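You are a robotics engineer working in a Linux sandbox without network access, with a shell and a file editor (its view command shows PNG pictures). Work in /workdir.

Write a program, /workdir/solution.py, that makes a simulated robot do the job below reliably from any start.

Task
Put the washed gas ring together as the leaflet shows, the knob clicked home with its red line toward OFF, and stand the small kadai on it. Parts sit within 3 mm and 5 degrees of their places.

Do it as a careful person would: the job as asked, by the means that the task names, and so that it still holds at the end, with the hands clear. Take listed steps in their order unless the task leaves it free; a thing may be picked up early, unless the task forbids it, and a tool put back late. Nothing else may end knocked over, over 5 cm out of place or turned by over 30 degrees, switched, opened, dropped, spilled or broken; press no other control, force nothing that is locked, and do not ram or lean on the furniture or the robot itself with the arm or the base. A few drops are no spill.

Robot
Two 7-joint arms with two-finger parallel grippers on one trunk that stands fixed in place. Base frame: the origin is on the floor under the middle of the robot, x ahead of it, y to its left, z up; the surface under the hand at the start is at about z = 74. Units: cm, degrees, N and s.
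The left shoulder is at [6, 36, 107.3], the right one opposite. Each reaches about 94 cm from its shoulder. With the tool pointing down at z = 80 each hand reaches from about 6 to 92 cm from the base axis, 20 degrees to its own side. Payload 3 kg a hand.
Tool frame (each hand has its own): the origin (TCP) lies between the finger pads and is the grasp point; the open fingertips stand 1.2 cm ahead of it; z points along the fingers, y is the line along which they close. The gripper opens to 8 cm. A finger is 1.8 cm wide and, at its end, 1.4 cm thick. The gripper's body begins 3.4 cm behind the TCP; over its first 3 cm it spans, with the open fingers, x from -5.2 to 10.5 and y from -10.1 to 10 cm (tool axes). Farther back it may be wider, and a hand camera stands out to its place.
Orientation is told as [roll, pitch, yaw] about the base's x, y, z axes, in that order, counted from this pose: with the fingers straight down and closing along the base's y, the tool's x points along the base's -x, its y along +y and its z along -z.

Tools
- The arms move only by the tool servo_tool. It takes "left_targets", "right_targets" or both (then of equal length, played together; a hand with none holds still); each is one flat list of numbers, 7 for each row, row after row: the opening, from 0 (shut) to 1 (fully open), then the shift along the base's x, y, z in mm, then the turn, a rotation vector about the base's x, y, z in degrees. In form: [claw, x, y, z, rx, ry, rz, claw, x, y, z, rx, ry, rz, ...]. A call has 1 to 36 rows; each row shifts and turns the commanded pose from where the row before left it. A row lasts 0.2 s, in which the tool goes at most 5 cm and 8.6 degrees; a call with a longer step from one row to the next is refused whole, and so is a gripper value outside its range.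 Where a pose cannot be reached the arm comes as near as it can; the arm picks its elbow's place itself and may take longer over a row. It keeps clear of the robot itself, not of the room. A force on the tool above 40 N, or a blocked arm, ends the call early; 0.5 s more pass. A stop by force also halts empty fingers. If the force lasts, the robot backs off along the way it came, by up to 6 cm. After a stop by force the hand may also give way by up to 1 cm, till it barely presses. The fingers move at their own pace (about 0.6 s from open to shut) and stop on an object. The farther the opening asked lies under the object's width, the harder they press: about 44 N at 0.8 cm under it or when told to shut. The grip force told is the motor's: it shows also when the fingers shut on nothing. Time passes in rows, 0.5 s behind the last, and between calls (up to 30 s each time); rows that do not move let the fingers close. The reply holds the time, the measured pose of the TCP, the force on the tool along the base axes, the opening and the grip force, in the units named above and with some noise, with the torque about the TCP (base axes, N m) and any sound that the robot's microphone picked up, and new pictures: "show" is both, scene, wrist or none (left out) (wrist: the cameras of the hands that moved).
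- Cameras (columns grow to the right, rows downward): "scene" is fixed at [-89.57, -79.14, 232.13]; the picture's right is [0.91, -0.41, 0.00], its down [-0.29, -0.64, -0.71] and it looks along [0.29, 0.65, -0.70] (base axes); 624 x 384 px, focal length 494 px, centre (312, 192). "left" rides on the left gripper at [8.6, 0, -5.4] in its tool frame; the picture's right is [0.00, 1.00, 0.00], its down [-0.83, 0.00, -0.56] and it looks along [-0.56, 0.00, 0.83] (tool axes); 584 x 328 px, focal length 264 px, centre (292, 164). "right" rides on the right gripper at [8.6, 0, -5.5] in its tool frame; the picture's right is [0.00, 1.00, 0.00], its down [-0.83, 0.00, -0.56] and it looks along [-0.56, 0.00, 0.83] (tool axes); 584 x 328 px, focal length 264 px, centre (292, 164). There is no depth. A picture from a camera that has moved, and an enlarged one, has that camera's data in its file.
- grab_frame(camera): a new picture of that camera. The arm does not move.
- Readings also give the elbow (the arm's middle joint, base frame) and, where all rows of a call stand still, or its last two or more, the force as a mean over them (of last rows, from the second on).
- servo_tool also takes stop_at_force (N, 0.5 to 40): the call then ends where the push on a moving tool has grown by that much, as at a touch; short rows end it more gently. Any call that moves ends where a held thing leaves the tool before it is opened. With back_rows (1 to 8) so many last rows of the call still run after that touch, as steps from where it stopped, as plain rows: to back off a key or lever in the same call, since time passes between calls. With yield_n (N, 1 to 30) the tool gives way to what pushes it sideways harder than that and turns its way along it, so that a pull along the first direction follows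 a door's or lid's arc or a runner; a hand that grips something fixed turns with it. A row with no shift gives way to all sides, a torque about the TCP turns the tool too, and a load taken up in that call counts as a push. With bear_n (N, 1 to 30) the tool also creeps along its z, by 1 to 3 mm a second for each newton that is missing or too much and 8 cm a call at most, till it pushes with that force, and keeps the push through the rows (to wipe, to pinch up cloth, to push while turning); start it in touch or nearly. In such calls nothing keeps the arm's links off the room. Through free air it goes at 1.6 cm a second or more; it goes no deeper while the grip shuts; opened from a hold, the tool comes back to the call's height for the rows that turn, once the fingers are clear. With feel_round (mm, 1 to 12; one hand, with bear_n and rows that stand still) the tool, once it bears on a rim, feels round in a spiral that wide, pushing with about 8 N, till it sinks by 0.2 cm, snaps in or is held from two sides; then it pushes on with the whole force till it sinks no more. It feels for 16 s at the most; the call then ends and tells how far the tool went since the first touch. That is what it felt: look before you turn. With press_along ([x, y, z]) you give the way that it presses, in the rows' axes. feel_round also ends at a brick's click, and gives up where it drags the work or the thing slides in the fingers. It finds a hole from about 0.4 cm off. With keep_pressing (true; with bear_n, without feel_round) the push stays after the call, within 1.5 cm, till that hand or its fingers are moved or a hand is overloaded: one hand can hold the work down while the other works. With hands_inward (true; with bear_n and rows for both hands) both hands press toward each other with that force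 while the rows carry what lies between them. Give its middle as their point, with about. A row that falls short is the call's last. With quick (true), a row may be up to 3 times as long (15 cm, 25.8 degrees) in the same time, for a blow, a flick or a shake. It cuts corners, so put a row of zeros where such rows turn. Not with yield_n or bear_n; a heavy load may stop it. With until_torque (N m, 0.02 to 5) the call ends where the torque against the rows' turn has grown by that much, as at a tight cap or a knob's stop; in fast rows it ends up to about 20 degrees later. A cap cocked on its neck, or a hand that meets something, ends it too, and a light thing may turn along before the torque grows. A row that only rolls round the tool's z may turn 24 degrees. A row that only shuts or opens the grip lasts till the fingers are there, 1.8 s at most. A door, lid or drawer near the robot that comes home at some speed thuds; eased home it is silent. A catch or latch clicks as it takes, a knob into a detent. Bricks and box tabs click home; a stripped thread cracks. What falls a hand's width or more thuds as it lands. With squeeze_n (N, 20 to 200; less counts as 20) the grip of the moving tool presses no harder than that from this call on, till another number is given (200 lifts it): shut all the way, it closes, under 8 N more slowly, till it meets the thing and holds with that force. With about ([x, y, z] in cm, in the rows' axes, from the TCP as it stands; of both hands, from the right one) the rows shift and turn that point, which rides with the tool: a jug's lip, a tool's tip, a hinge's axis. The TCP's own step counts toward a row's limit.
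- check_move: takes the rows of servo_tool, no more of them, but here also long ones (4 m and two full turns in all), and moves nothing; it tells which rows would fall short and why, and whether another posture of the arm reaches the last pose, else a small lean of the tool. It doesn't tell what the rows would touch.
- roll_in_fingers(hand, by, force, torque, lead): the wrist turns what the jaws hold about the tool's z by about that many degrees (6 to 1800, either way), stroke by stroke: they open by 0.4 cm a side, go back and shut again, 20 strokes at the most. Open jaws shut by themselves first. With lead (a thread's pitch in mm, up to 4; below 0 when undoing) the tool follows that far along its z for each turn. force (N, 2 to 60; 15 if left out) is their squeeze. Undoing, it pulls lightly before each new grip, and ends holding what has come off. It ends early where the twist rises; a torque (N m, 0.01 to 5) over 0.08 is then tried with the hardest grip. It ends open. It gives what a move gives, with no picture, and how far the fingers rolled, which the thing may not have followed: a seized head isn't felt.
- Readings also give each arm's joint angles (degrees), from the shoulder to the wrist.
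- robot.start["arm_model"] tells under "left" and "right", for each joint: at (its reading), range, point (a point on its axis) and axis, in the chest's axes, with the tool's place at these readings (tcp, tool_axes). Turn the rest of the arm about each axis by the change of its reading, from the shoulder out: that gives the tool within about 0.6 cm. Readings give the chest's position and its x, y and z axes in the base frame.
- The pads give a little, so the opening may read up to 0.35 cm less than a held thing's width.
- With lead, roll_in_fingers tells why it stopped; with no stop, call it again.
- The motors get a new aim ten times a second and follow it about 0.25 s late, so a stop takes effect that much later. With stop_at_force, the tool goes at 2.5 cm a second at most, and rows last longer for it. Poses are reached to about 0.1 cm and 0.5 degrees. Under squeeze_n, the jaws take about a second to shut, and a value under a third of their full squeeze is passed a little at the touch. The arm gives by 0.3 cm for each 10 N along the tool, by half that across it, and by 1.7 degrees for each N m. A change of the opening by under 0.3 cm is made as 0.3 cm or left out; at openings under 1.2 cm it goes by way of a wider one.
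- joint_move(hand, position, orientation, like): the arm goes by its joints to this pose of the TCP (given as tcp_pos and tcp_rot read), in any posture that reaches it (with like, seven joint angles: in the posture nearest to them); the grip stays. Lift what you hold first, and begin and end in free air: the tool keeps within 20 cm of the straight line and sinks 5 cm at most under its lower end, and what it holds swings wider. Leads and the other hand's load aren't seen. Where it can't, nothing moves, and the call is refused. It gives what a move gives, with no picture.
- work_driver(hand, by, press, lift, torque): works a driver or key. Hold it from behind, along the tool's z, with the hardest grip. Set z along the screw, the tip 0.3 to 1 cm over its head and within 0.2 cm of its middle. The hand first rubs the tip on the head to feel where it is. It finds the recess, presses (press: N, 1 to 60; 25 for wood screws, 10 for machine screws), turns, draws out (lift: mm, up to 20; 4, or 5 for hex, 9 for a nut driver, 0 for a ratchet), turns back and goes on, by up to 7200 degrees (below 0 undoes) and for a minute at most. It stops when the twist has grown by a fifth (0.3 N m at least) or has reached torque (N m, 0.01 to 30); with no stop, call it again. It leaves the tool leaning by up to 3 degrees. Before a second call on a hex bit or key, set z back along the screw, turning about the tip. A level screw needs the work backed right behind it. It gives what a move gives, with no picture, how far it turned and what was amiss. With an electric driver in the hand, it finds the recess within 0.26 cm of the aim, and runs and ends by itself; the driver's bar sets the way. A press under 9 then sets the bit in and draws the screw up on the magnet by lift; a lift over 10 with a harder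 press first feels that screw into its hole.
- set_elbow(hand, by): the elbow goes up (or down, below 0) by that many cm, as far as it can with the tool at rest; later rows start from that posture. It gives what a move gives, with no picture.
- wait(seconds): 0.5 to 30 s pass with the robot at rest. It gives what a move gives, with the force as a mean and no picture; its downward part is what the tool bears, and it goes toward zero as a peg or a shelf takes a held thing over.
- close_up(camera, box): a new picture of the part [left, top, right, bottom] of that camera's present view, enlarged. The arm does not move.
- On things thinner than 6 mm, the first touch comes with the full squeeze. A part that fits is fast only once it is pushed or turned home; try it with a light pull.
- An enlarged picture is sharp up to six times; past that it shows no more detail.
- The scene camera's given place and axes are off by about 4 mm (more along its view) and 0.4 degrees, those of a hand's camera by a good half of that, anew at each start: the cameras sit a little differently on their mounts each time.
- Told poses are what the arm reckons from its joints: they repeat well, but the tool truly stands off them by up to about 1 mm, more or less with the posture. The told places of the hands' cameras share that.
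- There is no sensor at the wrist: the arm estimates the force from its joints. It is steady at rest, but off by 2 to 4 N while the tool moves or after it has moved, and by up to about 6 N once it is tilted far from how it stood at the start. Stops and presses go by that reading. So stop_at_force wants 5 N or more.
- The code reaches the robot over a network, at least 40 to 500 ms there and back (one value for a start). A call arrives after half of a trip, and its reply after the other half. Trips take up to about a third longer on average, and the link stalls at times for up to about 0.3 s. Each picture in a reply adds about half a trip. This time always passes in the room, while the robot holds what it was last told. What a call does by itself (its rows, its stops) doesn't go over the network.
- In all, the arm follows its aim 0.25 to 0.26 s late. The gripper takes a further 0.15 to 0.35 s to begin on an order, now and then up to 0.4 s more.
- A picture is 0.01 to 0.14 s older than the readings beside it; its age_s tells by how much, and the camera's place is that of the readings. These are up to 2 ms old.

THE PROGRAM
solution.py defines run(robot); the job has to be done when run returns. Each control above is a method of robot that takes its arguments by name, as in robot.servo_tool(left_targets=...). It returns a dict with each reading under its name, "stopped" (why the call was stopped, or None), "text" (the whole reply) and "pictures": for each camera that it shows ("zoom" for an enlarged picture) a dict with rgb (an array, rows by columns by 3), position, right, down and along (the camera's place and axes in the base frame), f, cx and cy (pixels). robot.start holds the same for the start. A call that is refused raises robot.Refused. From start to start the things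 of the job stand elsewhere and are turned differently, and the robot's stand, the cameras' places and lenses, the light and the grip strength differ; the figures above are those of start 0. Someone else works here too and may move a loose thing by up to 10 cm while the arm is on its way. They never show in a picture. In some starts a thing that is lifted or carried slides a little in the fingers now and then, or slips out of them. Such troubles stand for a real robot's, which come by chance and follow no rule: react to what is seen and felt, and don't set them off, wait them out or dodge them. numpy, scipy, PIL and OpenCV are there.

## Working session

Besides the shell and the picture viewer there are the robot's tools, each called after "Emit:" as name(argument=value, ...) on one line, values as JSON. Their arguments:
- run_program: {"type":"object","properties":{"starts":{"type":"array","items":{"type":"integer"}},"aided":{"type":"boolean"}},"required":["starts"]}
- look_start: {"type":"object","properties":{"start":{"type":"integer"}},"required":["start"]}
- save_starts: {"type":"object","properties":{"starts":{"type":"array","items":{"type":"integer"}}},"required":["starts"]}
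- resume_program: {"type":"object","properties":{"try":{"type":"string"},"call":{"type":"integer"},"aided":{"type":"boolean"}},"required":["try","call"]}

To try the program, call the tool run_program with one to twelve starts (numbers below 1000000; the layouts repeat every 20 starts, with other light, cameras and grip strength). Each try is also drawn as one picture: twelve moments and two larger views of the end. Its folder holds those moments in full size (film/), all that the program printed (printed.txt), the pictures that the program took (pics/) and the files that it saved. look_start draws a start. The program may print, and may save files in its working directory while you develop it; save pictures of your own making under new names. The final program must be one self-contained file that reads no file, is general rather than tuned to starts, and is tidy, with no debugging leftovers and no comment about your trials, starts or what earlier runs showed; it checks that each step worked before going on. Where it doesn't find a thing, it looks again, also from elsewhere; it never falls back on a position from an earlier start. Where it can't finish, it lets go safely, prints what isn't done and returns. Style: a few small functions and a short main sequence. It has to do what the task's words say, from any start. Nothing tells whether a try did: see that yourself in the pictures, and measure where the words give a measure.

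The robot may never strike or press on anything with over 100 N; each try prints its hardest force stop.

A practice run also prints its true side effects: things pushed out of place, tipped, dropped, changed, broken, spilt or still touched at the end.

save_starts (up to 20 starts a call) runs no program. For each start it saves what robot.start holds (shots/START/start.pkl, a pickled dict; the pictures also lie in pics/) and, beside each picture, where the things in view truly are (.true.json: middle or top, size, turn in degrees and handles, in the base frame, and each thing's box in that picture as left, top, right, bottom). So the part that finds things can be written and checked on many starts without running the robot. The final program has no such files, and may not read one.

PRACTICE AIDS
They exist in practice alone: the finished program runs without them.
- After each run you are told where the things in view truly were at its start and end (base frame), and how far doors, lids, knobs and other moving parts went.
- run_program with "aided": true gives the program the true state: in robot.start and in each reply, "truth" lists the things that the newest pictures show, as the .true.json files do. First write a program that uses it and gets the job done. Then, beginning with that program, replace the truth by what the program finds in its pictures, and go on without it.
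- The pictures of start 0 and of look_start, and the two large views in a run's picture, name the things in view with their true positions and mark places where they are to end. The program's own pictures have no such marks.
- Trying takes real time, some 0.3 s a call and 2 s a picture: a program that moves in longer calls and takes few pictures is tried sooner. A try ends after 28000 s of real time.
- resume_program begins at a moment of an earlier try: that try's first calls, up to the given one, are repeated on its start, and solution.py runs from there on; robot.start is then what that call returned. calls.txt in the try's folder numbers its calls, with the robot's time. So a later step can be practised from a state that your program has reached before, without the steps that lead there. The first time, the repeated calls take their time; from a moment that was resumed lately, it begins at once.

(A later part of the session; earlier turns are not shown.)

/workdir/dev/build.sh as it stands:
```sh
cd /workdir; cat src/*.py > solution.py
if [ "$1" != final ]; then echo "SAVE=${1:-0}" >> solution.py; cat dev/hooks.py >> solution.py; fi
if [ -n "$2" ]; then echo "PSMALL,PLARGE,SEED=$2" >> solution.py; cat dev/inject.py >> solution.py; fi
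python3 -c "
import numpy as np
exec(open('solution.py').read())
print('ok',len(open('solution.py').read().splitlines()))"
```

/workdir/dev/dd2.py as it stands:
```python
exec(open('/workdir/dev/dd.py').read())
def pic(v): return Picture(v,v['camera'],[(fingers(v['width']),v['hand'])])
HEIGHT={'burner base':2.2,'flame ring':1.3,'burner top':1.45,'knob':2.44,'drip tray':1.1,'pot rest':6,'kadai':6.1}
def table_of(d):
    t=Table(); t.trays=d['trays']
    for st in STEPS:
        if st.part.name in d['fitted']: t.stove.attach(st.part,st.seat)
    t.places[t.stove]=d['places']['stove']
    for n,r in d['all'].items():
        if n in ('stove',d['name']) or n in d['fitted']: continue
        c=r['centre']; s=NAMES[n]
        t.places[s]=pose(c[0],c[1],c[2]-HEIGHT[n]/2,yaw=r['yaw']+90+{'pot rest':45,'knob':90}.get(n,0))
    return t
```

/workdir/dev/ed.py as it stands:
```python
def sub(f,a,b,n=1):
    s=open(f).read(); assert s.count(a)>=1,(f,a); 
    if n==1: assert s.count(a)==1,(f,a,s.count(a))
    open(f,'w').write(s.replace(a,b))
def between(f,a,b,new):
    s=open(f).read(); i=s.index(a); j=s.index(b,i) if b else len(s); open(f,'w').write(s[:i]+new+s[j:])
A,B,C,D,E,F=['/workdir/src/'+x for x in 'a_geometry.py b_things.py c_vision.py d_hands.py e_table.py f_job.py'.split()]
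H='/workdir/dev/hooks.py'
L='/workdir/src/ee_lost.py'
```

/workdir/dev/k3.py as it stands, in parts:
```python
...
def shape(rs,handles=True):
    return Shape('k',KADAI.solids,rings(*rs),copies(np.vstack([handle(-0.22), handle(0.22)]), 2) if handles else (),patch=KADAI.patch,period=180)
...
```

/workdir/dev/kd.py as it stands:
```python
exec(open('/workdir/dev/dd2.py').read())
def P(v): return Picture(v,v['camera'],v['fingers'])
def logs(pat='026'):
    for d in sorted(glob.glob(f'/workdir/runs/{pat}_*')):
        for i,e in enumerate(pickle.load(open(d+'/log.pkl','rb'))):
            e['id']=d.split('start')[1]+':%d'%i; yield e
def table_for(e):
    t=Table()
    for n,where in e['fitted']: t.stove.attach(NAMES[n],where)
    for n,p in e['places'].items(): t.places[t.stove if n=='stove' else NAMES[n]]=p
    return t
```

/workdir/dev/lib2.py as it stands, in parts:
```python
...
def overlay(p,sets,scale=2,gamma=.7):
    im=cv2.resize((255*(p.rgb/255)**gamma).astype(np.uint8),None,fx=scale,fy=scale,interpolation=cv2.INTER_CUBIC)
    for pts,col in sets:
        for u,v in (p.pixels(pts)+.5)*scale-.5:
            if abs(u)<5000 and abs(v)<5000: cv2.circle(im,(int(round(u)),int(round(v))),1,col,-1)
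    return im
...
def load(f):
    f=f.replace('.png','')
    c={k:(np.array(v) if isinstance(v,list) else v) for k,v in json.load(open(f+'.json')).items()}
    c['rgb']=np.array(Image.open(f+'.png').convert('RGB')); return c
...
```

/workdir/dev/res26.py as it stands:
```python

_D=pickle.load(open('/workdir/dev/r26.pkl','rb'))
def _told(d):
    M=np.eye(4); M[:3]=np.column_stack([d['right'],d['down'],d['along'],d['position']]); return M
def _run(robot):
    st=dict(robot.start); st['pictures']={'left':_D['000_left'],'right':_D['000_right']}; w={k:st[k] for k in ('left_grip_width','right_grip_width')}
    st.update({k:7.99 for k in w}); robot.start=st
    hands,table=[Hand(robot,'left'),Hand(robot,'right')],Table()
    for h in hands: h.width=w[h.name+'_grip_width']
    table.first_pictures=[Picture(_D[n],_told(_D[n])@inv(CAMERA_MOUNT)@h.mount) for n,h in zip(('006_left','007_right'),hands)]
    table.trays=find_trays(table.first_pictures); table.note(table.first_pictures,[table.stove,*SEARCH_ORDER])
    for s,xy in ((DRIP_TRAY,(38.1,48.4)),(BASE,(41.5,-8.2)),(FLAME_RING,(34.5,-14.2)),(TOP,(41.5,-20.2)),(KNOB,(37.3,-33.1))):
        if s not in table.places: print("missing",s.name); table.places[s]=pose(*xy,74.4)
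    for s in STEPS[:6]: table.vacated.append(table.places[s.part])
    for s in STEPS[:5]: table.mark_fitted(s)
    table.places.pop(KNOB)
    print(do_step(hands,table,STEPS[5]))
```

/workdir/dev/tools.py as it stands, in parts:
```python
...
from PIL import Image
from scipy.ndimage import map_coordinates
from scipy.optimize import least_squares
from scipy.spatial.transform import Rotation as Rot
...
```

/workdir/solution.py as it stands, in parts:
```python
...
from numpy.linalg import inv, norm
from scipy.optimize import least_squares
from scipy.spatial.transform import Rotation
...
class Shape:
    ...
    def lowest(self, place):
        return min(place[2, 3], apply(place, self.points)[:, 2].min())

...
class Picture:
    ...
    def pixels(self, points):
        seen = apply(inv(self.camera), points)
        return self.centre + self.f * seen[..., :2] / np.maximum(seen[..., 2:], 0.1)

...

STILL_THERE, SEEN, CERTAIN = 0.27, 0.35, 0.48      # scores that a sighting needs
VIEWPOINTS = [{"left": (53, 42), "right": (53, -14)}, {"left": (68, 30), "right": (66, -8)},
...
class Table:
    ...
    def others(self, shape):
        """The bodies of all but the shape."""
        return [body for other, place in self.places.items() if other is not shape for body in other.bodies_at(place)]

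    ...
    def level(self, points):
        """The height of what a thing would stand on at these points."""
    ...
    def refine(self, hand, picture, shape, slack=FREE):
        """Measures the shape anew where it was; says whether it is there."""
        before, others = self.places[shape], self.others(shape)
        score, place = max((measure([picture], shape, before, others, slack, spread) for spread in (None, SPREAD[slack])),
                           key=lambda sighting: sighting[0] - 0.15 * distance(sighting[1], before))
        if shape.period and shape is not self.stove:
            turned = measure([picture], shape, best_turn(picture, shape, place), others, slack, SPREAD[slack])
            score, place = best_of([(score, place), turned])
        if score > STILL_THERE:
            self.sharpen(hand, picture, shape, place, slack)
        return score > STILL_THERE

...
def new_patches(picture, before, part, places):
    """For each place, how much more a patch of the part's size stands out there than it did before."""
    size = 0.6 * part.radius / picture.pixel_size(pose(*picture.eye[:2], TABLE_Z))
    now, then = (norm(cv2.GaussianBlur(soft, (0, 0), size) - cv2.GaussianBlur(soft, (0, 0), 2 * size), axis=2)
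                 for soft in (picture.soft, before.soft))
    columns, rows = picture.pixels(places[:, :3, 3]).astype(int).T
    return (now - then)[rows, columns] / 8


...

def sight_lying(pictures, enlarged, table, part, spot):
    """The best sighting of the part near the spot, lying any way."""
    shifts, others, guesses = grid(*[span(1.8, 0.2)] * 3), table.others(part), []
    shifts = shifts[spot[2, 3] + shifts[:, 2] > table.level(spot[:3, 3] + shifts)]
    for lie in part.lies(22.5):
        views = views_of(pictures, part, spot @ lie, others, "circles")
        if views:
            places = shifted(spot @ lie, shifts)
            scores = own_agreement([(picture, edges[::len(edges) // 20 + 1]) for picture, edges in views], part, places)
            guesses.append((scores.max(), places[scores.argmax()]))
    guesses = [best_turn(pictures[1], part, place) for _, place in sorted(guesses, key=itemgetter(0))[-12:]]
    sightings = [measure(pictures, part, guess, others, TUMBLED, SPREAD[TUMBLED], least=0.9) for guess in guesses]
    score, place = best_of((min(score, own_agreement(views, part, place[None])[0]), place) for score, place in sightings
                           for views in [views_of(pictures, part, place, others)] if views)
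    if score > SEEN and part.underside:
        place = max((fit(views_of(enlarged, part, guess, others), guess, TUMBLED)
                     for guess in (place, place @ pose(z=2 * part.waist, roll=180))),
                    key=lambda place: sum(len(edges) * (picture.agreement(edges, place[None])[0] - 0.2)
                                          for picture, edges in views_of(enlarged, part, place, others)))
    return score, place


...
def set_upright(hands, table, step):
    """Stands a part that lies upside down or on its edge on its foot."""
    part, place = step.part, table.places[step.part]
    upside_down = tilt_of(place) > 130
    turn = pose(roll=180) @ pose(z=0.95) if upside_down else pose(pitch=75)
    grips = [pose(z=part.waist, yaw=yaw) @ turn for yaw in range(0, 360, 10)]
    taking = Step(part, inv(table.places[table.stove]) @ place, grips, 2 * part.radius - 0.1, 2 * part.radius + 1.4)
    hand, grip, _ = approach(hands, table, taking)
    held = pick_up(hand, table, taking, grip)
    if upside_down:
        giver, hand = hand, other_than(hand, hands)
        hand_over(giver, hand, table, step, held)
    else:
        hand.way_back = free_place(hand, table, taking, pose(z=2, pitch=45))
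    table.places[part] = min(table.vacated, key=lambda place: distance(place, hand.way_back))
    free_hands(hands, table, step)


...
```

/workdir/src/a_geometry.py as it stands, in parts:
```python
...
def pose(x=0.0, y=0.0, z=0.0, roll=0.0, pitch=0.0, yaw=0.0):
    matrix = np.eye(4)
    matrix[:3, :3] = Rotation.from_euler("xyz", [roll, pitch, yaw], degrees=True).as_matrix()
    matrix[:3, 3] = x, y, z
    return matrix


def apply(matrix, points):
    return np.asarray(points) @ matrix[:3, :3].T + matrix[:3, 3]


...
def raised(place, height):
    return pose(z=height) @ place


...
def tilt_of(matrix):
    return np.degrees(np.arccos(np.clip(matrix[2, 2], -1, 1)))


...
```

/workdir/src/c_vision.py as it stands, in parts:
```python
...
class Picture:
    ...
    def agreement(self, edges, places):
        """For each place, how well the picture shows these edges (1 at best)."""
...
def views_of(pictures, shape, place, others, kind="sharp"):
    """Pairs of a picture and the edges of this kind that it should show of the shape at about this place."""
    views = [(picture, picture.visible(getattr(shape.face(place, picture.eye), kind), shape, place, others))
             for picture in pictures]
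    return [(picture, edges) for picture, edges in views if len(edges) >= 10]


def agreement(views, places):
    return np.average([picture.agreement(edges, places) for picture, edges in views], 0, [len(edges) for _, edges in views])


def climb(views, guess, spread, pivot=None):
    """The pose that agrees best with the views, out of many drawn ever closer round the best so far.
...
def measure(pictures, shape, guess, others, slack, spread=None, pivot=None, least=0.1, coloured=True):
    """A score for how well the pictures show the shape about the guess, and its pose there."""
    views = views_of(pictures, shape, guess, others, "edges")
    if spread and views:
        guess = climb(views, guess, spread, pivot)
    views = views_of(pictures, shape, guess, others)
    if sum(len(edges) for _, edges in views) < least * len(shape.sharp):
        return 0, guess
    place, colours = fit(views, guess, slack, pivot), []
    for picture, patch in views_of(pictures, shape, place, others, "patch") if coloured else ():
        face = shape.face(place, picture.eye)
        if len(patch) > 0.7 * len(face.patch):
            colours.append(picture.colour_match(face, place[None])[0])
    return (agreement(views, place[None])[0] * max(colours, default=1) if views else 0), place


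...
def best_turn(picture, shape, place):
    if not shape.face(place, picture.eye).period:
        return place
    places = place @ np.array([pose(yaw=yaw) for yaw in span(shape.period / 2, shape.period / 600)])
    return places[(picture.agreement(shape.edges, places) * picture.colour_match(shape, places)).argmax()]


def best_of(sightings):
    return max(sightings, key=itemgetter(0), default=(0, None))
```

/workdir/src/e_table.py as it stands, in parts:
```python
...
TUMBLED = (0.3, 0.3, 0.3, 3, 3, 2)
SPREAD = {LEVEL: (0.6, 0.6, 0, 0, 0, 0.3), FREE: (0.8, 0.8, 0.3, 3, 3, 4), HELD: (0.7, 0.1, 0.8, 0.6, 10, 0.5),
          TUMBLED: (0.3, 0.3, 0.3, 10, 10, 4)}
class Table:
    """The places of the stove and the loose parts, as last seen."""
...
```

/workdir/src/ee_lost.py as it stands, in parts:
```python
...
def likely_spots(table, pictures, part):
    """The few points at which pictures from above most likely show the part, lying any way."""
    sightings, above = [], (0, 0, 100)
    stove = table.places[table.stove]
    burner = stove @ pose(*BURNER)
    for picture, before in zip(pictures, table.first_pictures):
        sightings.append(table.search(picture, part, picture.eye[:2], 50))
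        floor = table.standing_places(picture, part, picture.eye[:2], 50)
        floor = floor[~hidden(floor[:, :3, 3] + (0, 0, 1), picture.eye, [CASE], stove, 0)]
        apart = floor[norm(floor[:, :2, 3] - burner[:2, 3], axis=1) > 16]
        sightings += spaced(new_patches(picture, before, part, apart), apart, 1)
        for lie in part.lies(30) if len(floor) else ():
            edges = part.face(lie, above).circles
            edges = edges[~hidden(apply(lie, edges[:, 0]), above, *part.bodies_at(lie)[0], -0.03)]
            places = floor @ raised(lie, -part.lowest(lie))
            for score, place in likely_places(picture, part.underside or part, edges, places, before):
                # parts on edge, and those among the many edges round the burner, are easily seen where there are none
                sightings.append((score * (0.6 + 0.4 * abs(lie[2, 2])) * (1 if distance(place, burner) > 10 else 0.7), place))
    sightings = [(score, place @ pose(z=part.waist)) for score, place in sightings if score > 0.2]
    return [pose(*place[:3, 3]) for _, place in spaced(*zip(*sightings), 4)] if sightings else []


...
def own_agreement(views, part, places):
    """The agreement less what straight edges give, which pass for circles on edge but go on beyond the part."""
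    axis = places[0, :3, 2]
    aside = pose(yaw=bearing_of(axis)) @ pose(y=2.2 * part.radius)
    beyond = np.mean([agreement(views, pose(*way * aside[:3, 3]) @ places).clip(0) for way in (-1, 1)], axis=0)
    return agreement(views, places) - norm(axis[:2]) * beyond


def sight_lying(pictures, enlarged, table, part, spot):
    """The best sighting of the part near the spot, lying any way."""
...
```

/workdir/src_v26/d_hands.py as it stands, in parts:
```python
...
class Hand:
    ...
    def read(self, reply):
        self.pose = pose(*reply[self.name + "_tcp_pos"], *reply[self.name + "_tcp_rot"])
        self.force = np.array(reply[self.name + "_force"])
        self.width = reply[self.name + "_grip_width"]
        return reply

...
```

```bash
cd /workdir; grep -E "missing|spots|EXAM|SET UP|SEATED|SETBACK|HANDED|#[0-9]+ grip|see" runs/032_start26/printed.txt | cut -c1-165 | head -20; python3 - <<'E'
from PIL import Image
import glob
d='/workdir/runs/032_start26/'
W=Image.new('RGB',(1168,656))
for i,f in enumerate(sorted(glob.glob(d+'o00[1-3]*'))):
    W.paste(Image.open(f).convert('RGB'),(584*(i%2),328*(i//2)))
W.save('/tmp/a.png')
E
```

```text
missing knob
 757.0 #9 spots knob [[33.4, -14.8, 74.6], [42.7, 10.7, 82.3], [47.4, 22.1, 82.3], [39.6, -3.4, 74.6]] true [33.6, -14.8, 75.9] tilt 103 age 0
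 783.4 #20 EXAMINE knob ['o001'] score 0.32 (array([ 33.6, -14.7,  75.4]), 'tilt 141') true [33.6, -14.8, 75.9] tilt 103 age 0
 813.1 #32 EXAMINE knob ['o004'] score 0.22 (array([42.4, 11.9, 80.8]), 'tilt 89') true [33.6, -14.8, 75.9] tilt 103 age 0
 839.1 #42 EXAMINE knob ['o007'] score 0.21 (array([49.1, 23.4, 83.2]), 'tilt 92') true [33.6, -14.8, 75.9] tilt 103 age 0
 869.7 #54 EXAMINE knob ['o010'] score 0.11 (array([39.1, -0.4, 74.6]), 'tilt 65') true [33.6, -14.8, 75.9] tilt 103 age 0
 894.3 #60 spots knob [[49.7, -12.3, 76.7], [59.0, -11.1, 74.6], [54.1, 55.1, 76.7], [59.6, 54.9, 76.7]] true [33.6, -14.8, 75.9] tilt 103 age 0
 920.4 #71 EXAMINE knob ['o013'] score 0.02 (array([ 48.6, -13.8,  78.6]), 'tilt 25') true [33.6, -14.8, 75.9] tilt 103 age 0
 942.5 #81 EXAMINE knob ['o016'] score 0.00 (array([ 58.2, -10.8,  76.1]), 'tilt 94') true [33.6, -14.8, 75.9] tilt 103 age 0
 969.0 #93 EXAMINE knob ['o017'] score 0.06 (array([54.5, 56.3, 78.6]), 'tilt 150') true [33.6, -14.8, 75.9] tilt 103 age 0
 994.6 #103 EXAMINE knob ['o020'] score 0.09 (array([59.1, 56.3, 75.6]), 'tilt 119') true [33.6, -14.8, 75.9] tilt 103 age 0
1015.7 #109 spots knob [[33.4, -14.5, 74.6], [30.0, -62.3, 76.3], [35.6, 23.7, 80.2], [27.9, -62.3, 76.3]] true [33.6, -14.8, 75.9] tilt 103 age 0
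1046.8 #122 EXAMINE knob ['o023'] score 0.11 (array([ 28.4, -62.2,  74. ]), 'tilt 170') true [33.6, -14.8, 75.9] tilt 103 age 0
1076.2 #134 EXAMINE knob ['o026'] score 0.17 (array([36.1, 25. , 79.6]), 'tilt 115') true [33.6, -14.8, 75.9] tilt 103 age 0
1090.7 #142 EXAMINE knob  score 0.00 False true [33.6, -14.8, 75.9] tilt 103 age 0
1099.6 #146 spots knob [[66.4, -62.3, 76.3], [50.2, -62.3, 76.3], [44.1, -62.3, 76.3], [64.1, -62.3, 76.3]] true [33.6, -14.8, 75.9] tilt 103 age 0
1127.2 #157 EXAMINE knob ['o029'] score 0.12 (array([ 68. , -64.4,  75.4]), 'tilt 92') true [33.6, -14.8, 75.9] tilt 103 age 0
1152.8 #167 EXAMINE knob ['o032'] score 0.14 (array([ 48.4, -64.3,  77. ]), 'tilt 95') true [33.6, -14.8, 75.9] tilt 103 age 0
1178.3 #177 EXAMINE knob ['o035'] score 0.11 (array([ 44.9, -63.8,  77.2]), 'tilt 86') true [33.6, -14.8, 75.9] tilt 103 age 0
1203.2 #187 EXAMINE knob ['o038'] score 0.18 (array([ 65.4, -63.5,  77.4]), 'tilt 117') true [33.6, -14.8, 75.9] tilt 103 age 0
```

View /tmp/a.png

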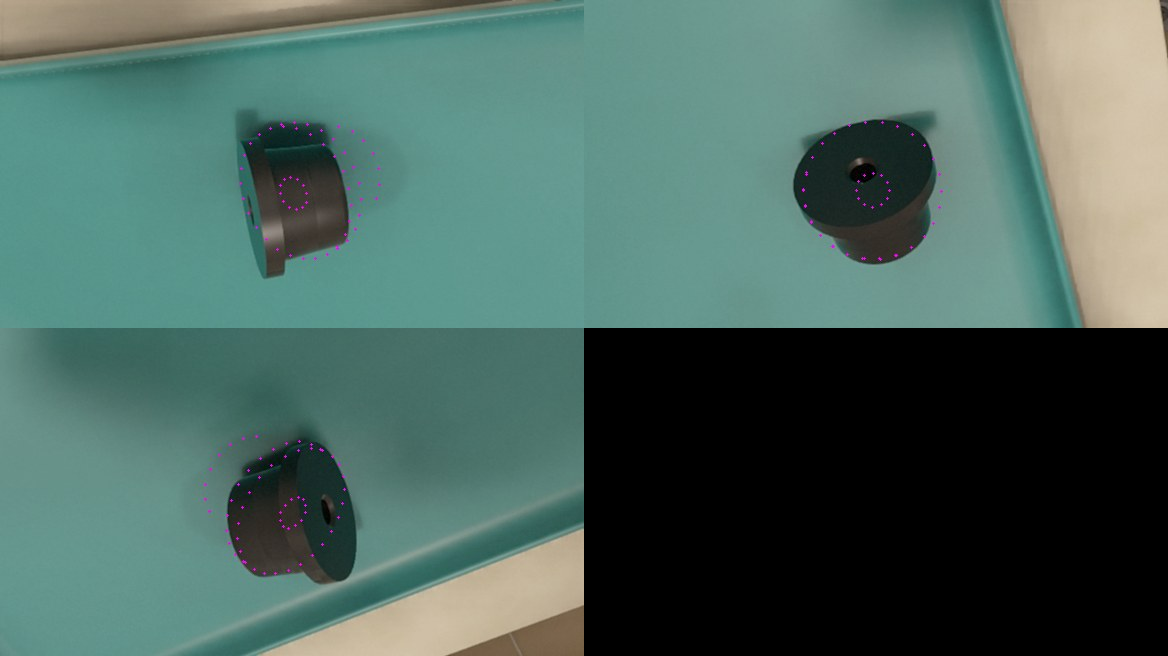

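```bash
cd /workdir; cat dev/exs.py | head -30; cat > /tmp/e.py <<'E'
exec(open('/workdir/dev/ed.py').read())
sub(L,'''        apart = floor[norm(floor[:, :2, 3] - burner[:2, 3], axis=1) > 16]
''','''        apart = raised(floor[norm(floor[:, :2, 3] - burner[:2, 3], axis=1) > 16], 1)
''')
E
python3 /tmp/e.py; ls runs/*/ex.pkl | wc -l
```

```text
import sys,pickle,numpy as np
from PIL import Image
rows=[]
for a in sys.argv[1:]:
    d,i=a.split(':'); e=pickle.load(open(f'/workdir/runs/{d}/ex.pkl','rb'))[int(i)]
    print(d,i,e['name'],e['truth']['centre'],e['truth']['tilt'],e['t'])
    rows.append(np.hstack([(255*(p['rgb']/255)**.7).astype(np.uint8) for p in e['pictures']]))
Image.fromarray(np.vstack(rows)).save('/workdir/dev/exs.png')
37
```

```bash
cd /workdir; nproc; cat > dev/exe.py <<'E'
import os; os.environ['OMP_NUM_THREADS']='1'; os.environ['OPENBLAS_NUM_THREADS']='1'
exec(open('/workdir/dev/kd.py').read())
cv2.setNumThreads(1)
from multiprocessing import Pool
E_=[]
for f in sorted(glob.glob('/workdir/runs/*/ex.pkl')):
    if f.split('/')[-2][:3] < '024': continue
    L=pickle.load(open(f,'rb')); nf=0
    for i,e in enumerate(L):
        if not e['pictures'] or not e['truth']: continue
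        e['id']=f.split('/')[-2]+':%d'%i; e['near']=norm(e['spot'][:2,3]-e['truth']['centre'][:2])<3
        if not e['near']:
            nf+=1
            if nf>5: continue
        if e['near'] and abs(e['truth']['tilt']-90)<30 and e['spot'][2,3]<75.5: e['spot']=raised(e['spot'],1)
        if MODE:=sys.argv[1:]:
            if MODE[0]=='edge' and not (e['near'] and abs(e['truth']['tilt']-90)<40): continue
        E_.append(e)
def one(i):
    e=E_[i]; t=Table(); t.trays=e['trays']; t.places[t.stove]=e['stove'][0]; t.others=lambda s:e['others']; part=NAMES[e['name']]
    s,p=sight_lying([P(v) for v in e['pictures']],[P(v) for v in e['enlarged']],t,part,e['spot'])
    if p is None: return s,99,0
    return s,norm(apply(p,(0,0,HEIGHT[e['name']]/2))-e['truth']['centre']),tilt_of(p)
with Pool(os.cpu_count()) as pool: R=pool.map(one,range(len(E_)),1)
ok=[];fa=[]
for e,(s,d,tl) in zip(E_,R):
    good=d<1 and abs(tl-e['truth']['tilt'])<20
    (ok if e['near'] else fa).append(s)
    if (e['near'] and (not good or s<.45)) or (not e['near'] and s>.3) or abs(e['truth']['tilt']-90)<40 and e['near']: print(e['id'],e['name'],'near' if e['near'] else 'false','score %.2f (was %.2f) d %.1f tilt %.0f true %s'%(s,e['result'][0],d,tl,e['truth']['tilt']))
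print(len(ok),len(fa),np.median(ok),np.median(fa or [0]))
E
time python3 dev/exe.py
```

```text
2
030_start40:3 burner base near score 0.21 (was 0.23) d 0.2 tilt 87 true 90
030_start40:5 burner base false score 0.57 (was 0.52) d 25.4 tilt 175 true 90
030_start40:9 burner base near score 0.25 (was 0.21) d 0.5 tilt 77 true 90
030_start40:15 burner base near score 0.21 (was 0.21) d 0.3 tilt 87 true 90
030_start40:21 burner base near score 0.27 (was 0.28) d 0.1 tilt 90 true 90
030_start40:28 burner base near score 0.23 (was 0.23) d 0.5 tilt 78 true 90
030_start40:36 burner base near score 0.23 (was 0.23) d 0.5 tilt 80 true 90
032_start26:0 knob near score 0.32 (was 0.32) d 1.5 tilt 142 true 103
125 24 0.5703030688081908 0.14320374323266888
real	6m23.220s
user	12m27.714s
sys	0m1.732s
```

```bash
cd /workdir; cat > dev/exk.py <<'E'
exec(open('/workdir/dev/kd.py').read())
ims=[]
for f,i,H in (('032_start26',0,2.44),('030_start40',3,2.2)):
    e=pickle.load(open(f'/workdir/runs/{f}/ex.pkl','rb'))[i]; part=NAMES[e['name']]; pics=[P(v) for v in e['pictures']]; big=[P(v) for v in e['enlarged']]; o=e['others']
    c=e['truth']['centre']; res=[]
    for yaw in range(0,360,15):
        g=pose(*c,yaw=yaw)@pose(roll=e['truth']['tilt'])@pose(z=-H/2)
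        v=views_of(pics,part,g,o,'circles'); g=climb(v,g,SPREAD[TUMBLED]); v=views_of(pics,part,g,o,'circles'); res.append((agreement(v,g[None])[0],g))
    s,g=best_of(res); print(s,F(g),tilt_of(g),e['spot'][:3,3],apply(g,(0,0,part.waist)))
    for kind in ('circles','sharp'):
        v=views_of(pics,part,g,o,kind); print(kind,[(len(ed),round(float(p.agreement(ed,g[None])[0]),2)) for p,ed in v],own_agreement(v,part,g[None]),len(part.sharp))
    print('measure',measure(pics,part,best_turn(pics[1],part,g),o,TUMBLED,SPREAD[TUMBLED],least=.9)[0],measure(pics,part,g,o,TUMBLED,None,least=.9,coloured=False)[0])
    ims.append(np.hstack([overlay(p,[(apply(g,ed[:,0]),(255,0,255))],scale=1)[:,100:484] for p,ed in views_of(big,part,g,o)]))
Image.fromarray(np.vstack(ims)).save('/tmp/a.png')
E
python3 dev/exk.py
```

```text
0.45709559804234423 [33.53 -15.89 76.17 | 102.28 -2.40 176.85] 102.26568408759994 [ 33.42344029 -14.79112881  74.64      ] [ 33.54338895 -15.65608977  76.11734135]
circles [(61, 0.3), (59, 0.57), (59, 0.51)] [0.45594068] 116
sharp [(61, 0.3), (59, 0.57), (59, 0.51)] [0.45594068] 116
measure 0.11264517700200363 0.45831052767497865
0.4591539214270034 [42.08 7.73 77.02 | 89.69 -0.12 -14.10] 89.68963810102584 [42.35191528  6.65374711 75.45      ] [41.82239413  6.71015013 77.027499  ]
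circles [(110, 0.36), (108, 0.51), (105, 0.51)] [0.45840813] 161
sharp [(110, 0.36), (108, 0.51), (105, 0.51)] [0.45840813] 161
measure 0.1972511125575186 0.46284227585275844
```

View /tmp/a.png

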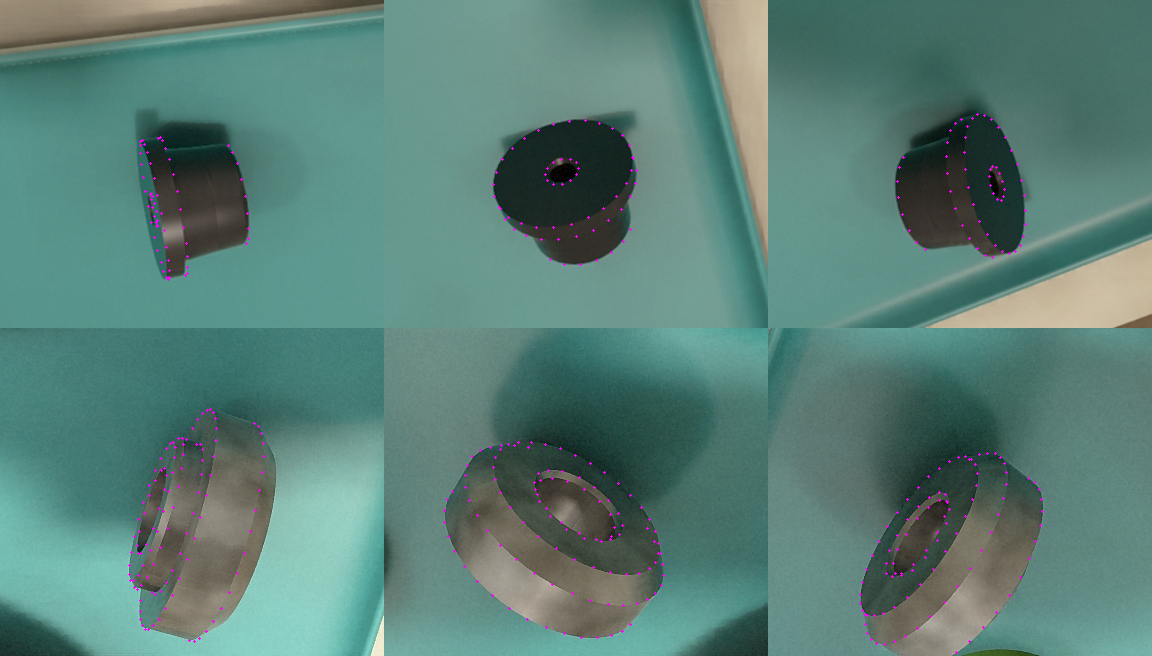

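```bash
cd /workdir; cat > /tmp/e.py <<'E'
exec(open('/workdir/dev/ed.py').read())
sub(C,'''    for picture, patch in views_of(pictures, shape, place, others, "patch") if coloured else ():
        face = shape.face(place, picture.eye)
        if len(patch) > 0.7 * len(face.patch):
''','''    coloured &= abs(place[2, 2]) > 0.6      # a face that stands on edge mirrors the tray
    for picture, patch in views_of(pictures, shape, place, others, "patch"):
        face = shape.face(place, picture.eye)
        if coloured and len(patch) > 0.7 * len(face.patch):
''')
sub('/workdir/dev/exe.py',"and not (e['near'] and abs(e['truth']['tilt']-90)<40): continue","and e['near'] and abs(e['truth']['tilt']-90)>40: continue")
E
python3 /tmp/e.py; time python3 dev/exe.py edge
```

```text
028_start26:8 knob false score 0.41 (was 0.36) d 43.5 tilt 114 true 103
030_start40:3 burner base near score 0.46 (was 0.23) d 0.1 tilt 90 true 90
030_start40:5 burner base false score 0.56 (was 0.52) d 25.4 tilt 176 true 90
030_start40:9 burner base near score 0.47 (was 0.21) d 0.0 tilt 90 true 90
030_start40:15 burner base near score 0.45 (was 0.21) d 0.1 tilt 90 true 90
030_start40:21 burner base near score 0.46 (was 0.28) d 0.1 tilt 90 true 90
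030_start40:28 burner base near score 0.47 (was 0.23) d 0.1 tilt 90 true 90
030_start40:36 burner base near score 0.45 (was 0.23) d 0.0 tilt 90 true 90
032_start26:0 knob near score 0.45 (was 0.32) d 0.1 tilt 103 true 103
7 24 0.4574709747056317 0.15128041699753525
real	1m28.907s
user	2m49.507s
sys	0m0.921s
```

```bash
cd /workdir; cat > /tmp/e.py <<'E'
exec(open('/workdir/dev/ed.py').read())
sub(L,'''    sightings = [measure(pictures, part, guess, others, TUMBLED, SPREAD[TUMBLED], least=0.9) for guess in guesses]
    score, place = best_of((min(score, own_agreement(views, part, place[None])[0]), place) for score, place in sightings
                           for views in [views_of(pictures, part, place, others)] if views)
''','''    score, place = best_of(measure_lying(pictures, table, part, guess) for guess in guesses)
''')
sub(L,'''def sight_lying(''','''def measure_lying(pictures, table, part, guess):
    """A score for how well the pictures show the part lying about the guess, and its pose there."""
    score, place = measure(pictures, part, guess, table.others(part), TUMBLED, SPREAD[TUMBLED], least=0.9)
    views = views_of(pictures, part, place, table.others(part))
    if not views or part.lowest(place) < table.level(place[None, :3, 3])[0] - 0.5:
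        return 0, place
    return min(score, own_agreement(views, part, place[None])[0]), place


def sight_lying(''')
E
python3 /tmp/e.py; sh dev/build.sh 0; cat dev/res26.py >> solution.py
```

```text
ok 1272
```

Emit:
resume_program(try="028_start26", call=369, aided=true)

```text
start 26: the program ran to its end; ended at 760 s after 9 calls; force stops 0; side effects: gr cap was dropped, not set down; gr crown was dropped, not set down; picture: runs/033_start26/film.png
truly, at the start (base frame, cm): single gas ring middle [44.9, 12.6, 78.2], turned -96.0 degrees; round drip tray middle [38.1, 48.4, 75.0], turned -93.0 degrees; grey burner base middle [41.5, -8.2, 75.5], turned -90.0 degrees; brass flame ring middle [34.5, -14.2, 75.0], turned -90.0 degrees; black burner top middle [41.5, -20.2, 75.1], turned -90.0 degrees; four prong pot rest middle [54.4, 38.8, 77.4], turned -93.0 degrees; small aluminium kadai middle [55.0, -17.0, 77.5], turned -90.0 degrees; black gas ring knob middle [37.3, -33.1, 75.2], turned -66.0 degrees; teal drying tray middle [47.0, -17.0, 74.6], turned -90.0 degrees; gas ring leaflet middle [78.0, 14.4, 87.3], turned -91.0 degrees; yellow napkin middle [66.1, -46.0, 74.6], its own corners [[58.6, -45.8, 74.1], [48.4, -55.4, 74.2], [67.1, -39.8, 74.2], [85.5, -39.3, 74.9]], 54% lying open; blue drying tray middle [47.0, 42.7, 74.6], turned -93.0 degrees
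truly, at the end (base frame, cm): single gas ring middle [44.9, 12.6, 78.2], turned -96.0 degrees; round drip tray middle [47.7, 12.2, 80.6], turned -100.0 degrees; grey burner base middle [47.6, 12.2, 82.3], turned -106.0 degrees; brass flame ring middle [47.7, 12.3, 83.5], turned -169.0 degrees; black burner top middle [47.6, 12.3, 84.2], turned -96.0 degrees; four prong pot rest middle [47.7, 12.2, 83.0], turned -97.0 degrees; small aluminium kadai middle [55.0, -17.0, 77.5], turned -90.0 degrees; black gas ring knob middle [33.6, -14.8, 75.9], turned 171.0 degrees; blue drying tray middle [47.0, 42.7, 74.6], turned -93.0 degrees; teal drying tray middle [47.0, -17.0, 74.6], turned -90.0 degrees
", line 830, in likely_spots
    sightings += spaced(new_patches(picture, before, part, apart), apart, 1)
                        ~~~~~~~~~~~^^^^^^^^^^^^^^^^^^^^^^^^^^^^^^
  File "solution.py", line 817, in new_patches
    return (now - then)[rows, columns] / 8
           ~~~~~~~~~~~~^^^^^^^^^^^^^^^
IndexError: index 584 is out of bounds for axis 1 with size 584
 759.0 #9 END cpu 5
```

```bash
cd /workdir; cat > /tmp/e.py <<'E'
exec(open('/workdir/dev/ed.py').read())
sub(L,'''    columns, rows = picture.pixels(places[:, :3, 3]).astype(int).T
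    return (now - then)[rows, columns] / 8
''','''    return map_coordinates((now - then).T, picture.pixels(places[:, :3, 3]).T, order=1) / 8
''')
sub(A,'from scipy.optimize','from scipy.ndimage import map_coordinates\nfrom scipy.optimize')
E
python3 /tmp/e.py; sh dev/build.sh 0; cat dev/res26.py >> solution.py
```

```text
ok 1272
```

Emit:
resume_program(try="028_start26", call=369, aided=true)

```text
start 26: the program ran to its end; ended at 2441 s after 1134 calls; force stops 0; side effects: gr cap was dropped, not set down; gr crown was dropped, not set down; picture: runs/034_start26/film.png
truly, at the start (base frame, cm): single gas ring middle [44.9, 12.6, 78.2], turned -96.0 degrees; round drip tray middle [38.1, 48.4, 75.0], turned -93.0 degrees; grey burner base middle [41.5, -8.2, 75.5], turned -90.0 degrees; brass flame ring middle [34.5, -14.2, 75.0], turned -90.0 degrees; black burner top middle [41.5, -20.2, 75.1], turned -90.0 degrees; four prong pot rest middle [54.4, 38.8, 77.4], turned -93.0 degrees; small aluminium kadai middle [55.0, -17.0, 77.5], turned -90.0 degrees; black gas ring knob middle [37.3, -33.1, 75.2], turned -66.0 degrees; teal drying tray middle [47.0, -17.0, 74.6], turned -90.0 degrees; gas ring leaflet middle [78.0, 14.4, 87.3], turned -91.0 degrees; yellow napkin middle [66.1, -46.0, 74.6], its own corners [[58.6, -45.8, 74.1], [48.4, -55.4, 74.2], [67.1, -39.8, 74.2], [85.5, -39.3, 74.9]], 54% lying open; blue drying tray middle [47.0, 42.7, 74.6], turned -93.0 degrees
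truly, at the end (base frame, cm): single gas ring middle [44.9, 12.6, 78.2], turned -96.0 degrees; round drip tray middle [47.7, 12.2, 80.6], turned -100.0 degrees; grey burner base middle [47.6, 12.2, 82.3], turned -106.0 degrees; brass flame ring middle [47.7, 12.3, 83.5], turned -169.0 degrees; black burner top middle [47.6, 12.3, 84.2], turned -96.0 degrees; four prong pot rest middle [47.7, 12.2, 83.0], turned -97.0 degrees; small aluminium kadai middle [55.0, -17.0, 77.5], turned -90.0 degrees; black gas ring knob middle [33.6, -14.8, 75.9], turned 171.0 degrees; yellow napkin middle [66.1, -46.0, 74.6], its own corners [[58.6, -45.8, 74.1], [48.4, -55.4, 74.2], [67.1, -39.8, 74.2], [85.5, -39.3, 74.9]], 54% lying open; blue drying tray middle [47.0, 42.7, 74.6], turned -93.0 degrees
5'] score 0.13 (array([ 67.6, -64.3,  76.6]), 'tilt 91') true [33.6, -14.8, 75.9] tilt 103 age 0
2416.8 #1124 EXAMINE knob ['o128'] score 0.14 (array([ 43.5, -63.1,  76.7]), 'tilt 118') true [33.6, -14.8, 75.9] tilt 103 age 0
2440.2 #1134 EXAMINE knob ['o131'] score 0.17 (array([ 65.8, -64.1,  76. ]), 'tilt 89') true [33.6, -14.8, 75.9] tilt 103 age 0
False
2440.2 #1134 END cpu 396
```

```bash
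cd /workdir; grep -vE "^ *$" runs/034_start26/printed.txt | cut -c1-165 | head -40
```

```text
   0.0 #0 trays [('[47.13 42.36 74.00 | 0.0 0.0 87.0]', 28.4, 35.6), ('[47.00 -16.88 74.00 | 0.0 0.0 90.0]', 28.2, 35.5)]
missing knob
 741.2 #1    open 5.25 w 5.25 F [-0.2 -1.   1.1]
 759.4 #9 spots knob [[33.9, -15.0, 75.6], [42.6, 10.8, 82.3], [47.8, 22.1, 82.3], [55.0, 10.8, 82.3]] true [33.6, -14.8, 75.9] tilt 103 age 0
 788.5 #20 EXAMINE knob ['o001'] score 0.46 (array([ 33.5, -15.7,  76.1]), 'tilt 102') true [33.6, -14.8, 75.9] tilt 103 age 0
 820.2 #32 EXAMINE knob ['o004'] score 0.21 (array([43.5, 11.1, 83. ]), 'tilt 129') true [33.6, -14.8, 75.9] tilt 103 age 0
 846.7 #42 EXAMINE knob ['o007'] score 0.17 (array([49.7, 23.4, 83. ]), 'tilt 97') true [33.6, -14.8, 75.9] tilt 103 age 0
 872.2 #52 EXAMINE knob ['o010'] score 0.22 (array([53.6,  9.6, 83.7]), 'tilt 117') true [33.6, -14.8, 75.9] tilt 103 age 0
 872.2 #53 grip knob left [33.57 -16.15 76.49 | -8.5 2.4 -94.9] seat [33.54 -15.92 76.15 | 102.4 1.3 177.6] lean 105 z -0.30 clear 0.5
 885.9 #57    see l o013 knob score 0.47 vis 0.74 [33.47 -16.06 76.03 | -104.5 3.4 -5.2]  err [-0.13 -1.26  2.73] yaw 3.8 truetilt 103
 885.9 #58    check left   (row 11: the arm would meet the robot's body; short by 6.2 cm and 59.0 degrees; no clear posture reaches the 
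 885.9 #59    check left   (row 11: the arm would meet the robot's body; short by 6.8 cm and 62.0 degrees; no clear posture reaches the 
 885.9 #60    check left   (row 11: the arm would meet the robot's body; short by 6.3 cm and 58.0 degrees; no clear posture reaches the 
 885.9 #61    check left   (row 11: the arm would meet the robot's body; short by 7.0 cm and 62.0 degrees; no clear posture reaches the 
 897.9 #64    check right  (row 11: the arm would meet the robot's body; short by 4.8 cm and 45.0 degrees; another posture of the arm re
 897.9 #65    check left   (row 11: the arm is stretched; short by 3.9 cm and 33.0 degrees; no clear posture reaches the last pose from 
 897.9 #66    check left   (row 11: the arm is stretched; short by 4.0 cm and 33.0 degrees; no clear posture reaches the last pose from 
 897.9 #67    check right  (row 11: the arm would meet the robot's body; short by 5.3 cm and 49.0 degrees; another posture of the arm re
 897.9 #68    check left   (row 11: the arm would meet the robot's body; short by 5.3 cm and 48.0 degrees; no clear posture reaches the 
 897.9 #69    check right  (row 11: the arm would meet the robot's body; short by 5.0 cm and 46.0 degrees; another posture of the arm re
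 897.9 #70    check left   (row 11: joint 2 at its end (1 is at the shoulder); short by 3.5 cm and 29.0 degrees; no clear posture reache
 897.9 #71    check right  (row 11: the arm would meet the robot's body; short by 5.4 cm and 49.0 degrees; another posture of the arm re
 897.9 #72    check right  (row 12: joint 2, 7 at its end (1 is at the shoulder); short by 2.8 cm and 24.0 degrees; another posture of t
 897.9 #73    check right  (row 12: joint 2, 7 at its end (1 is at the shoulder); short by 2.9 cm and 25.0 degrees; another posture of t
 897.9 #74    check right  (row 12: joint 2, 3 at its end (1 is at the shoulder); short by 3.9 cm and 32.0 degrees; another posture of t
 897.9 #75    check right  (row 11: the arm would meet the robot's body; short by 5.6 cm and 50.0 degrees; another posture of the arm re
 897.9 #76    check left   (row 11: the arm would meet the robot's body; short by 5.2 cm and 49.0 degrees; no clear posture reaches the 
 897.9 #77    check left   (row 11: the arm would meet the robot's body; short by 5.3 cm and 48.0 degrees; no clear posture reaches the 
 897.9 #78    check left   (row 11: the arm would meet the robot's body; short by 2.4 cm and 24.0 degrees; no clear posture reaches the 
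 897.9 #79    check left   (row 11: the arm would meet the robot's body; short by 2.6 cm and 24.0 degrees; no clear posture reaches the 
 897.9 #80    check right  (row 11: the arm would meet the robot's body; short by 5.3 cm and 50.0 degrees; another posture of the arm re
 897.9 #81    check left   (row 11: joint 2 at its end (1 is at the shoulder); short by 3.4 cm and 29.0 degrees; no clear posture reache
 897.9 #82    check right  (row 11: the arm would meet the robot's body; short by 4.9 cm and 47.0 degrees; another posture of the arm re
 897.9 #83    check left   (row 11: the arm would meet the robot's body; short by 2.0 cm and 18.0 degrees; no clear posture reaches the 
 897.9 #84    check left   (row 11: joint 2 at its end (1 is at the shoulder); short by 2.9 cm and 25.0 degrees; no clear posture reache
 897.9 #85    check right  (row 11: the arm would meet the robot's body; short by 5.5 cm and 50.0 degrees; another posture of the arm re
 897.9 #86    check left   (row 11: the arm is stretched; short by 2.6 cm and 23.0 degrees; no clear posture reaches the last pose from 
 897.9 #87    check left   (row 11: joint 2 at its end (1 is at the shoulder); short by 3.3 cm and 29.0 degrees; no clear posture reache
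 897.9 #88    check left   (row 11: joint 3 at its end (1 is at the shoulder); short by 3.8 cm and 33.0 degrees; no clear posture reache
 897.9 #89    check right  (row 11: the arm would meet the robot's body; short by 5.1 cm and 49.0 degrees; another posture of the arm re
```

```bash
cd /workdir; cat > /tmp/e.py <<'E'
exec(open('/workdir/dev/ed.py').read())
sub(E,'if shape.period and shape is not self.stove:','if shape.period and shape is not self.stove and tilt_of(place) < 50:')
E
python3 /tmp/e.py; sh dev/build.sh 0; cat dev/res26.py >> solution.py
```

```text
ok 1272
```

Emit:
resume_program(try="028_start26", call=369, aided=true)

```text
start 26: the program ran to its end; ended at 1419 s after 266 calls; force stops 0; side effects: gr cap was dropped, not set down; gr crown was dropped, not set down; picture: runs/035_start26/film.png
truly, at the start (base frame, cm): single gas ring middle [44.9, 12.6, 78.2], turned -96.0 degrees; round drip tray middle [38.1, 48.4, 75.0], turned -93.0 degrees; grey burner base middle [41.5, -8.2, 75.5], turned -90.0 degrees; brass flame ring middle [34.5, -14.2, 75.0], turned -90.0 degrees; black burner top middle [41.5, -20.2, 75.1], turned -90.0 degrees; four prong pot rest middle [54.4, 38.8, 77.4], turned -93.0 degrees; small aluminium kadai middle [55.0, -17.0, 77.5], turned -90.0 degrees; black gas ring knob middle [37.3, -33.1, 75.2], turned -66.0 degrees; teal drying tray middle [47.0, -17.0, 74.6], turned -90.0 degrees; gas ring leaflet middle [78.0, 14.4, 87.3], turned -91.0 degrees; yellow napkin middle [66.1, -46.0, 74.6], its own corners [[58.6, -45.8, 74.1], [48.4, -55.4, 74.2], [67.1, -39.8, 74.2], [85.5, -39.3, 74.9]], 54% lying open; blue drying tray middle [47.0, 42.7, 74.6], turned -93.0 degrees
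truly, at the end (base frame, cm): single gas ring middle [44.9, 12.6, 78.2], turned -96.0 degrees; round drip tray middle [47.7, 12.2, 80.6], turned -100.0 degrees; grey burner base middle [47.6, 12.2, 82.3], turned -106.0 degrees; brass flame ring middle [47.7, 12.3, 83.5], turned -169.0 degrees; black burner top middle [47.6, 12.3, 84.2], turned -96.0 degrees; four prong pot rest middle [47.7, 12.2, 83.0], turned -97.0 degrees; small aluminium kadai middle [55.0, -17.0, 77.5], turned -90.0 degrees; black gas ring knob middle [35.1, 47.8, 75.9], turned -84.0 degrees; yellow napkin middle [66.1, -46.0, 74.6], its own corners [[58.6, -45.8, 74.1], [48.4, -55.4, 74.2], [67.1, -39.8, 74.2], [85.5, -39.3, 74.9]], 54% lying open; blue drying tray middle [47.0, 42.7, 74.6], turned -93.0 degrees
['o050'] score 0.13 (array([ 48.8, -63.2,  76.7]), 'tilt 119') true [35.1, 47.8, 75.9] tilt 103 age 0
1391.8 #256 EXAMINE knob ['o053'] score 0.10 (array([ 68.2, -64.3,  76.9]), 'tilt 91') true [35.1, 47.8, 75.9] tilt 103 age 0
1417.5 #266 EXAMINE knob ['o056'] score 0.08 (array([ 65.3, -62.4,  78.1]), 'tilt 116') true [35.1, 47.8, 75.9] tilt 103 age 0
False
1417.5 #266 END cpu 159
```

```bash
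cd /workdir; grep -vE "^ *$|check" runs/035_start26/printed.txt | cut -c1-165 | sed -n 8,44p
```

```text
 867.7 #52 EXAMINE knob ['o010'] score 0.23 (array([51.9, 17.4, 81.6]), 'tilt 70') true [33.6, -14.8, 75.9] tilt 103 age 0
 867.7 #53 grip knob left [33.56 -16.17 76.52 | -9.0 1.6 -96.0] seat [33.52 -15.94 76.17 | 103.2 0.7 176.6] lean 105 z -0.30 clear 0.5
 881.6 #57    see l o013 knob score 0.31 vis 0.75 [33.53 -15.92 76.13 | 103.0 4.1 177.2]  err [-0.07 -1.12  2.83] yaw -173.8 truetilt 103
 885.6 #60    see l o014 knob score 0.48 vis 0.74 [33.53 -15.91 76.10 | 103.5 3.2 177.2]  err [-0.07 -1.11  2.8 ] yaw -173.8 truetilt 103
 892.8 #62    open 0 w 3.51 F [-0.5 -0.8  0.9]
 895.0 #65    see l o015 knob score 0.42 vis 0.62 [33.57 -15.77 78.22 | 103.4 4.2 177.0]  err [-0.03 -1.07  2.92] yaw -173.0 truetilt 104
 912.9 #70    feel off [-0.03  0.   -0.05] F [ 0.7 -2.1  1.4]
 914.6 #71    open 4.51 w 4.51 F [ 0.8 -2.   1.5]
 924.7 #75 SET UPRIGHT knob true [35.1, 47.8, 75.9] tilt 103 age 4
 924.7 #76 grip knob left [38.29 48.54 76.35 | -0.0 0.0 -112.5] seat [34.27 5.99 80.30 | 0.0 0.0 83.4] lean 0 z 1.95 clear 2.0
 932.5 #79    NOT FOUND knob 0.01 o016
 932.5 #79       search knob 0.00 False
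 932.5 #79 SETBACK the knob is not where it was [38.31, 48.57, 84.37]
the knob is not where it was
 935.0 #80    open 5.22 w 5.22 F [ 0.1 -1.  -0.7]
 953.7 #88 spots knob [[35.3, 48.0, 75.6], [42.7, 10.7, 82.3], [53.4, 19.1, 82.3], [47.2, 21.8, 81.7]] true [35.1, 47.8, 75.9] tilt 103 age 0
 984.2 #99 EXAMINE knob ['o017'] score 0.34 (array([36. , 48. , 76.1]), 'tilt 102') true [35.1, 47.8, 75.9] tilt 103 age 0
1007.0 #109 EXAMINE knob ['o020'] score 0.23 (array([43.5, 11.1, 83. ]), 'tilt 49') true [35.1, 47.8, 75.9] tilt 103 age 0
1033.4 #119 EXAMINE knob ['o023'] score 0.19 (array([53.7, 19.4, 83.1]), 'tilt 130') true [35.1, 47.8, 75.9] tilt 103 age 0
1058.0 #129 EXAMINE knob ['o026'] score 0.20 (array([46.2, 21. , 83.3]), 'tilt 57') true [35.1, 47.8, 75.9] tilt 103 age 0
1082.8 #135 spots knob [[50.3, -11.9, 76.7], [59.3, -10.5, 75.6], [58.4, 54.9, 76.7], [51.4, 55.2, 76.7]] true [35.1, 47.8, 75.9] tilt 103 age 0
1108.9 #146 EXAMINE knob ['o029'] score 0.15 (array([ 50.9, -10.8,  78.2]), 'tilt 50') true [35.1, 47.8, 75.9] tilt 103 age 0
1130.8 #156 EXAMINE knob [] score 0.00 (array([ 59.1, -12.1,  74.8]), 'tilt 158') true [35.1, 47.8, 75.9] tilt 103 age 0
1157.8 #168 EXAMINE knob ['o032'] score 0.11 (array([60.1, 54.6, 77.5]), 'tilt 55') true [35.1, 47.8, 75.9] tilt 103 age 0
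1183.5 #178 EXAMINE knob ['o035'] score 0.09 (array([51.8, 55.5, 78.2]), 'tilt 70') true [35.1, 47.8, 75.9] tilt 103 age 0
1203.3 #184 spots knob [[28.8, -62.3, 76.3], [35.6, 23.4, 81.2], [30.8, -62.3, 76.3], [43.0, -62.3, 76.3]] true [35.1, 47.8, 75.9] tilt 103 age 0
1237.1 #195 EXAMINE knob ['o038'] score 0.09 (array([ 30. , -63.6,  76.2]), 'tilt 83') true [35.1, 47.8, 75.9] tilt 103 age 0
1264.5 #207 EXAMINE knob ['o041'] score 0.11 (array([33.5, 23.2, 81.1]), 'tilt 121') true [35.1, 47.8, 75.9] tilt 103 age 0
1295.6 #219 EXAMINE knob ['o044'] score 0.16 (array([ 29.6, -64. ,  77.7]), 'tilt 127') true [35.1, 47.8, 75.9] tilt 103 age 0
1318.7 #229 EXAMINE knob ['o047'] score 0.11 (array([ 44.4, -64.1,  77.9]), 'tilt 130') true [35.1, 47.8, 75.9] tilt 103 age 0
1339.2 #235 spots knob [[50.0, -62.4, 76.3], [66.8, -62.4, 76.3], [35.7, 47.4, 75.6], [63.9, -62.4, 76.3]] true [35.1, 47.8, 75.9] tilt 103 age 0
1366.9 #246 EXAMINE knob ['o050'] score 0.13 (array([ 48.8, -63.2,  76.7]), 'tilt 119') true [35.1, 47.8, 75.9] tilt 103 age 0
1391.8 #256 EXAMINE knob ['o053'] score 0.10 (array([ 68.2, -64.3,  76.9]), 'tilt 91') true [35.1, 47.8, 75.9] tilt 103 age 0
1417.5 #266 EXAMINE knob ['o056'] score 0.08 (array([ 65.3, -62.4,  78.1]), 'tilt 116') true [35.1, 47.8, 75.9] tilt 103 age 0
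False
1417.5 #266 END cpu 159
```

```bash
cd /workdir; cat > /tmp/e.py <<'E'
exec(open('/workdir/dev/ed.py').read())
sub(F,'pose(pitch=75)','pose(pitch=60)')
sub(F,'pose(z=2, pitch=45)','pose(z=2, pitch=50)')
sub(E,'STILL_THERE, SEEN, CERTAIN = 0.27, 0.35, 0.48      #','STILL_THERE, LIKELY, SEEN, CERTAIN = 0.27, 0.31, 0.35, 0.45     #')
sub(L,'> SEEN','> LIKELY',0)
E
python3 /tmp/e.py; sh dev/build.sh 0; cat dev/res26.py >> solution.py
```

```text
ok 1272
```

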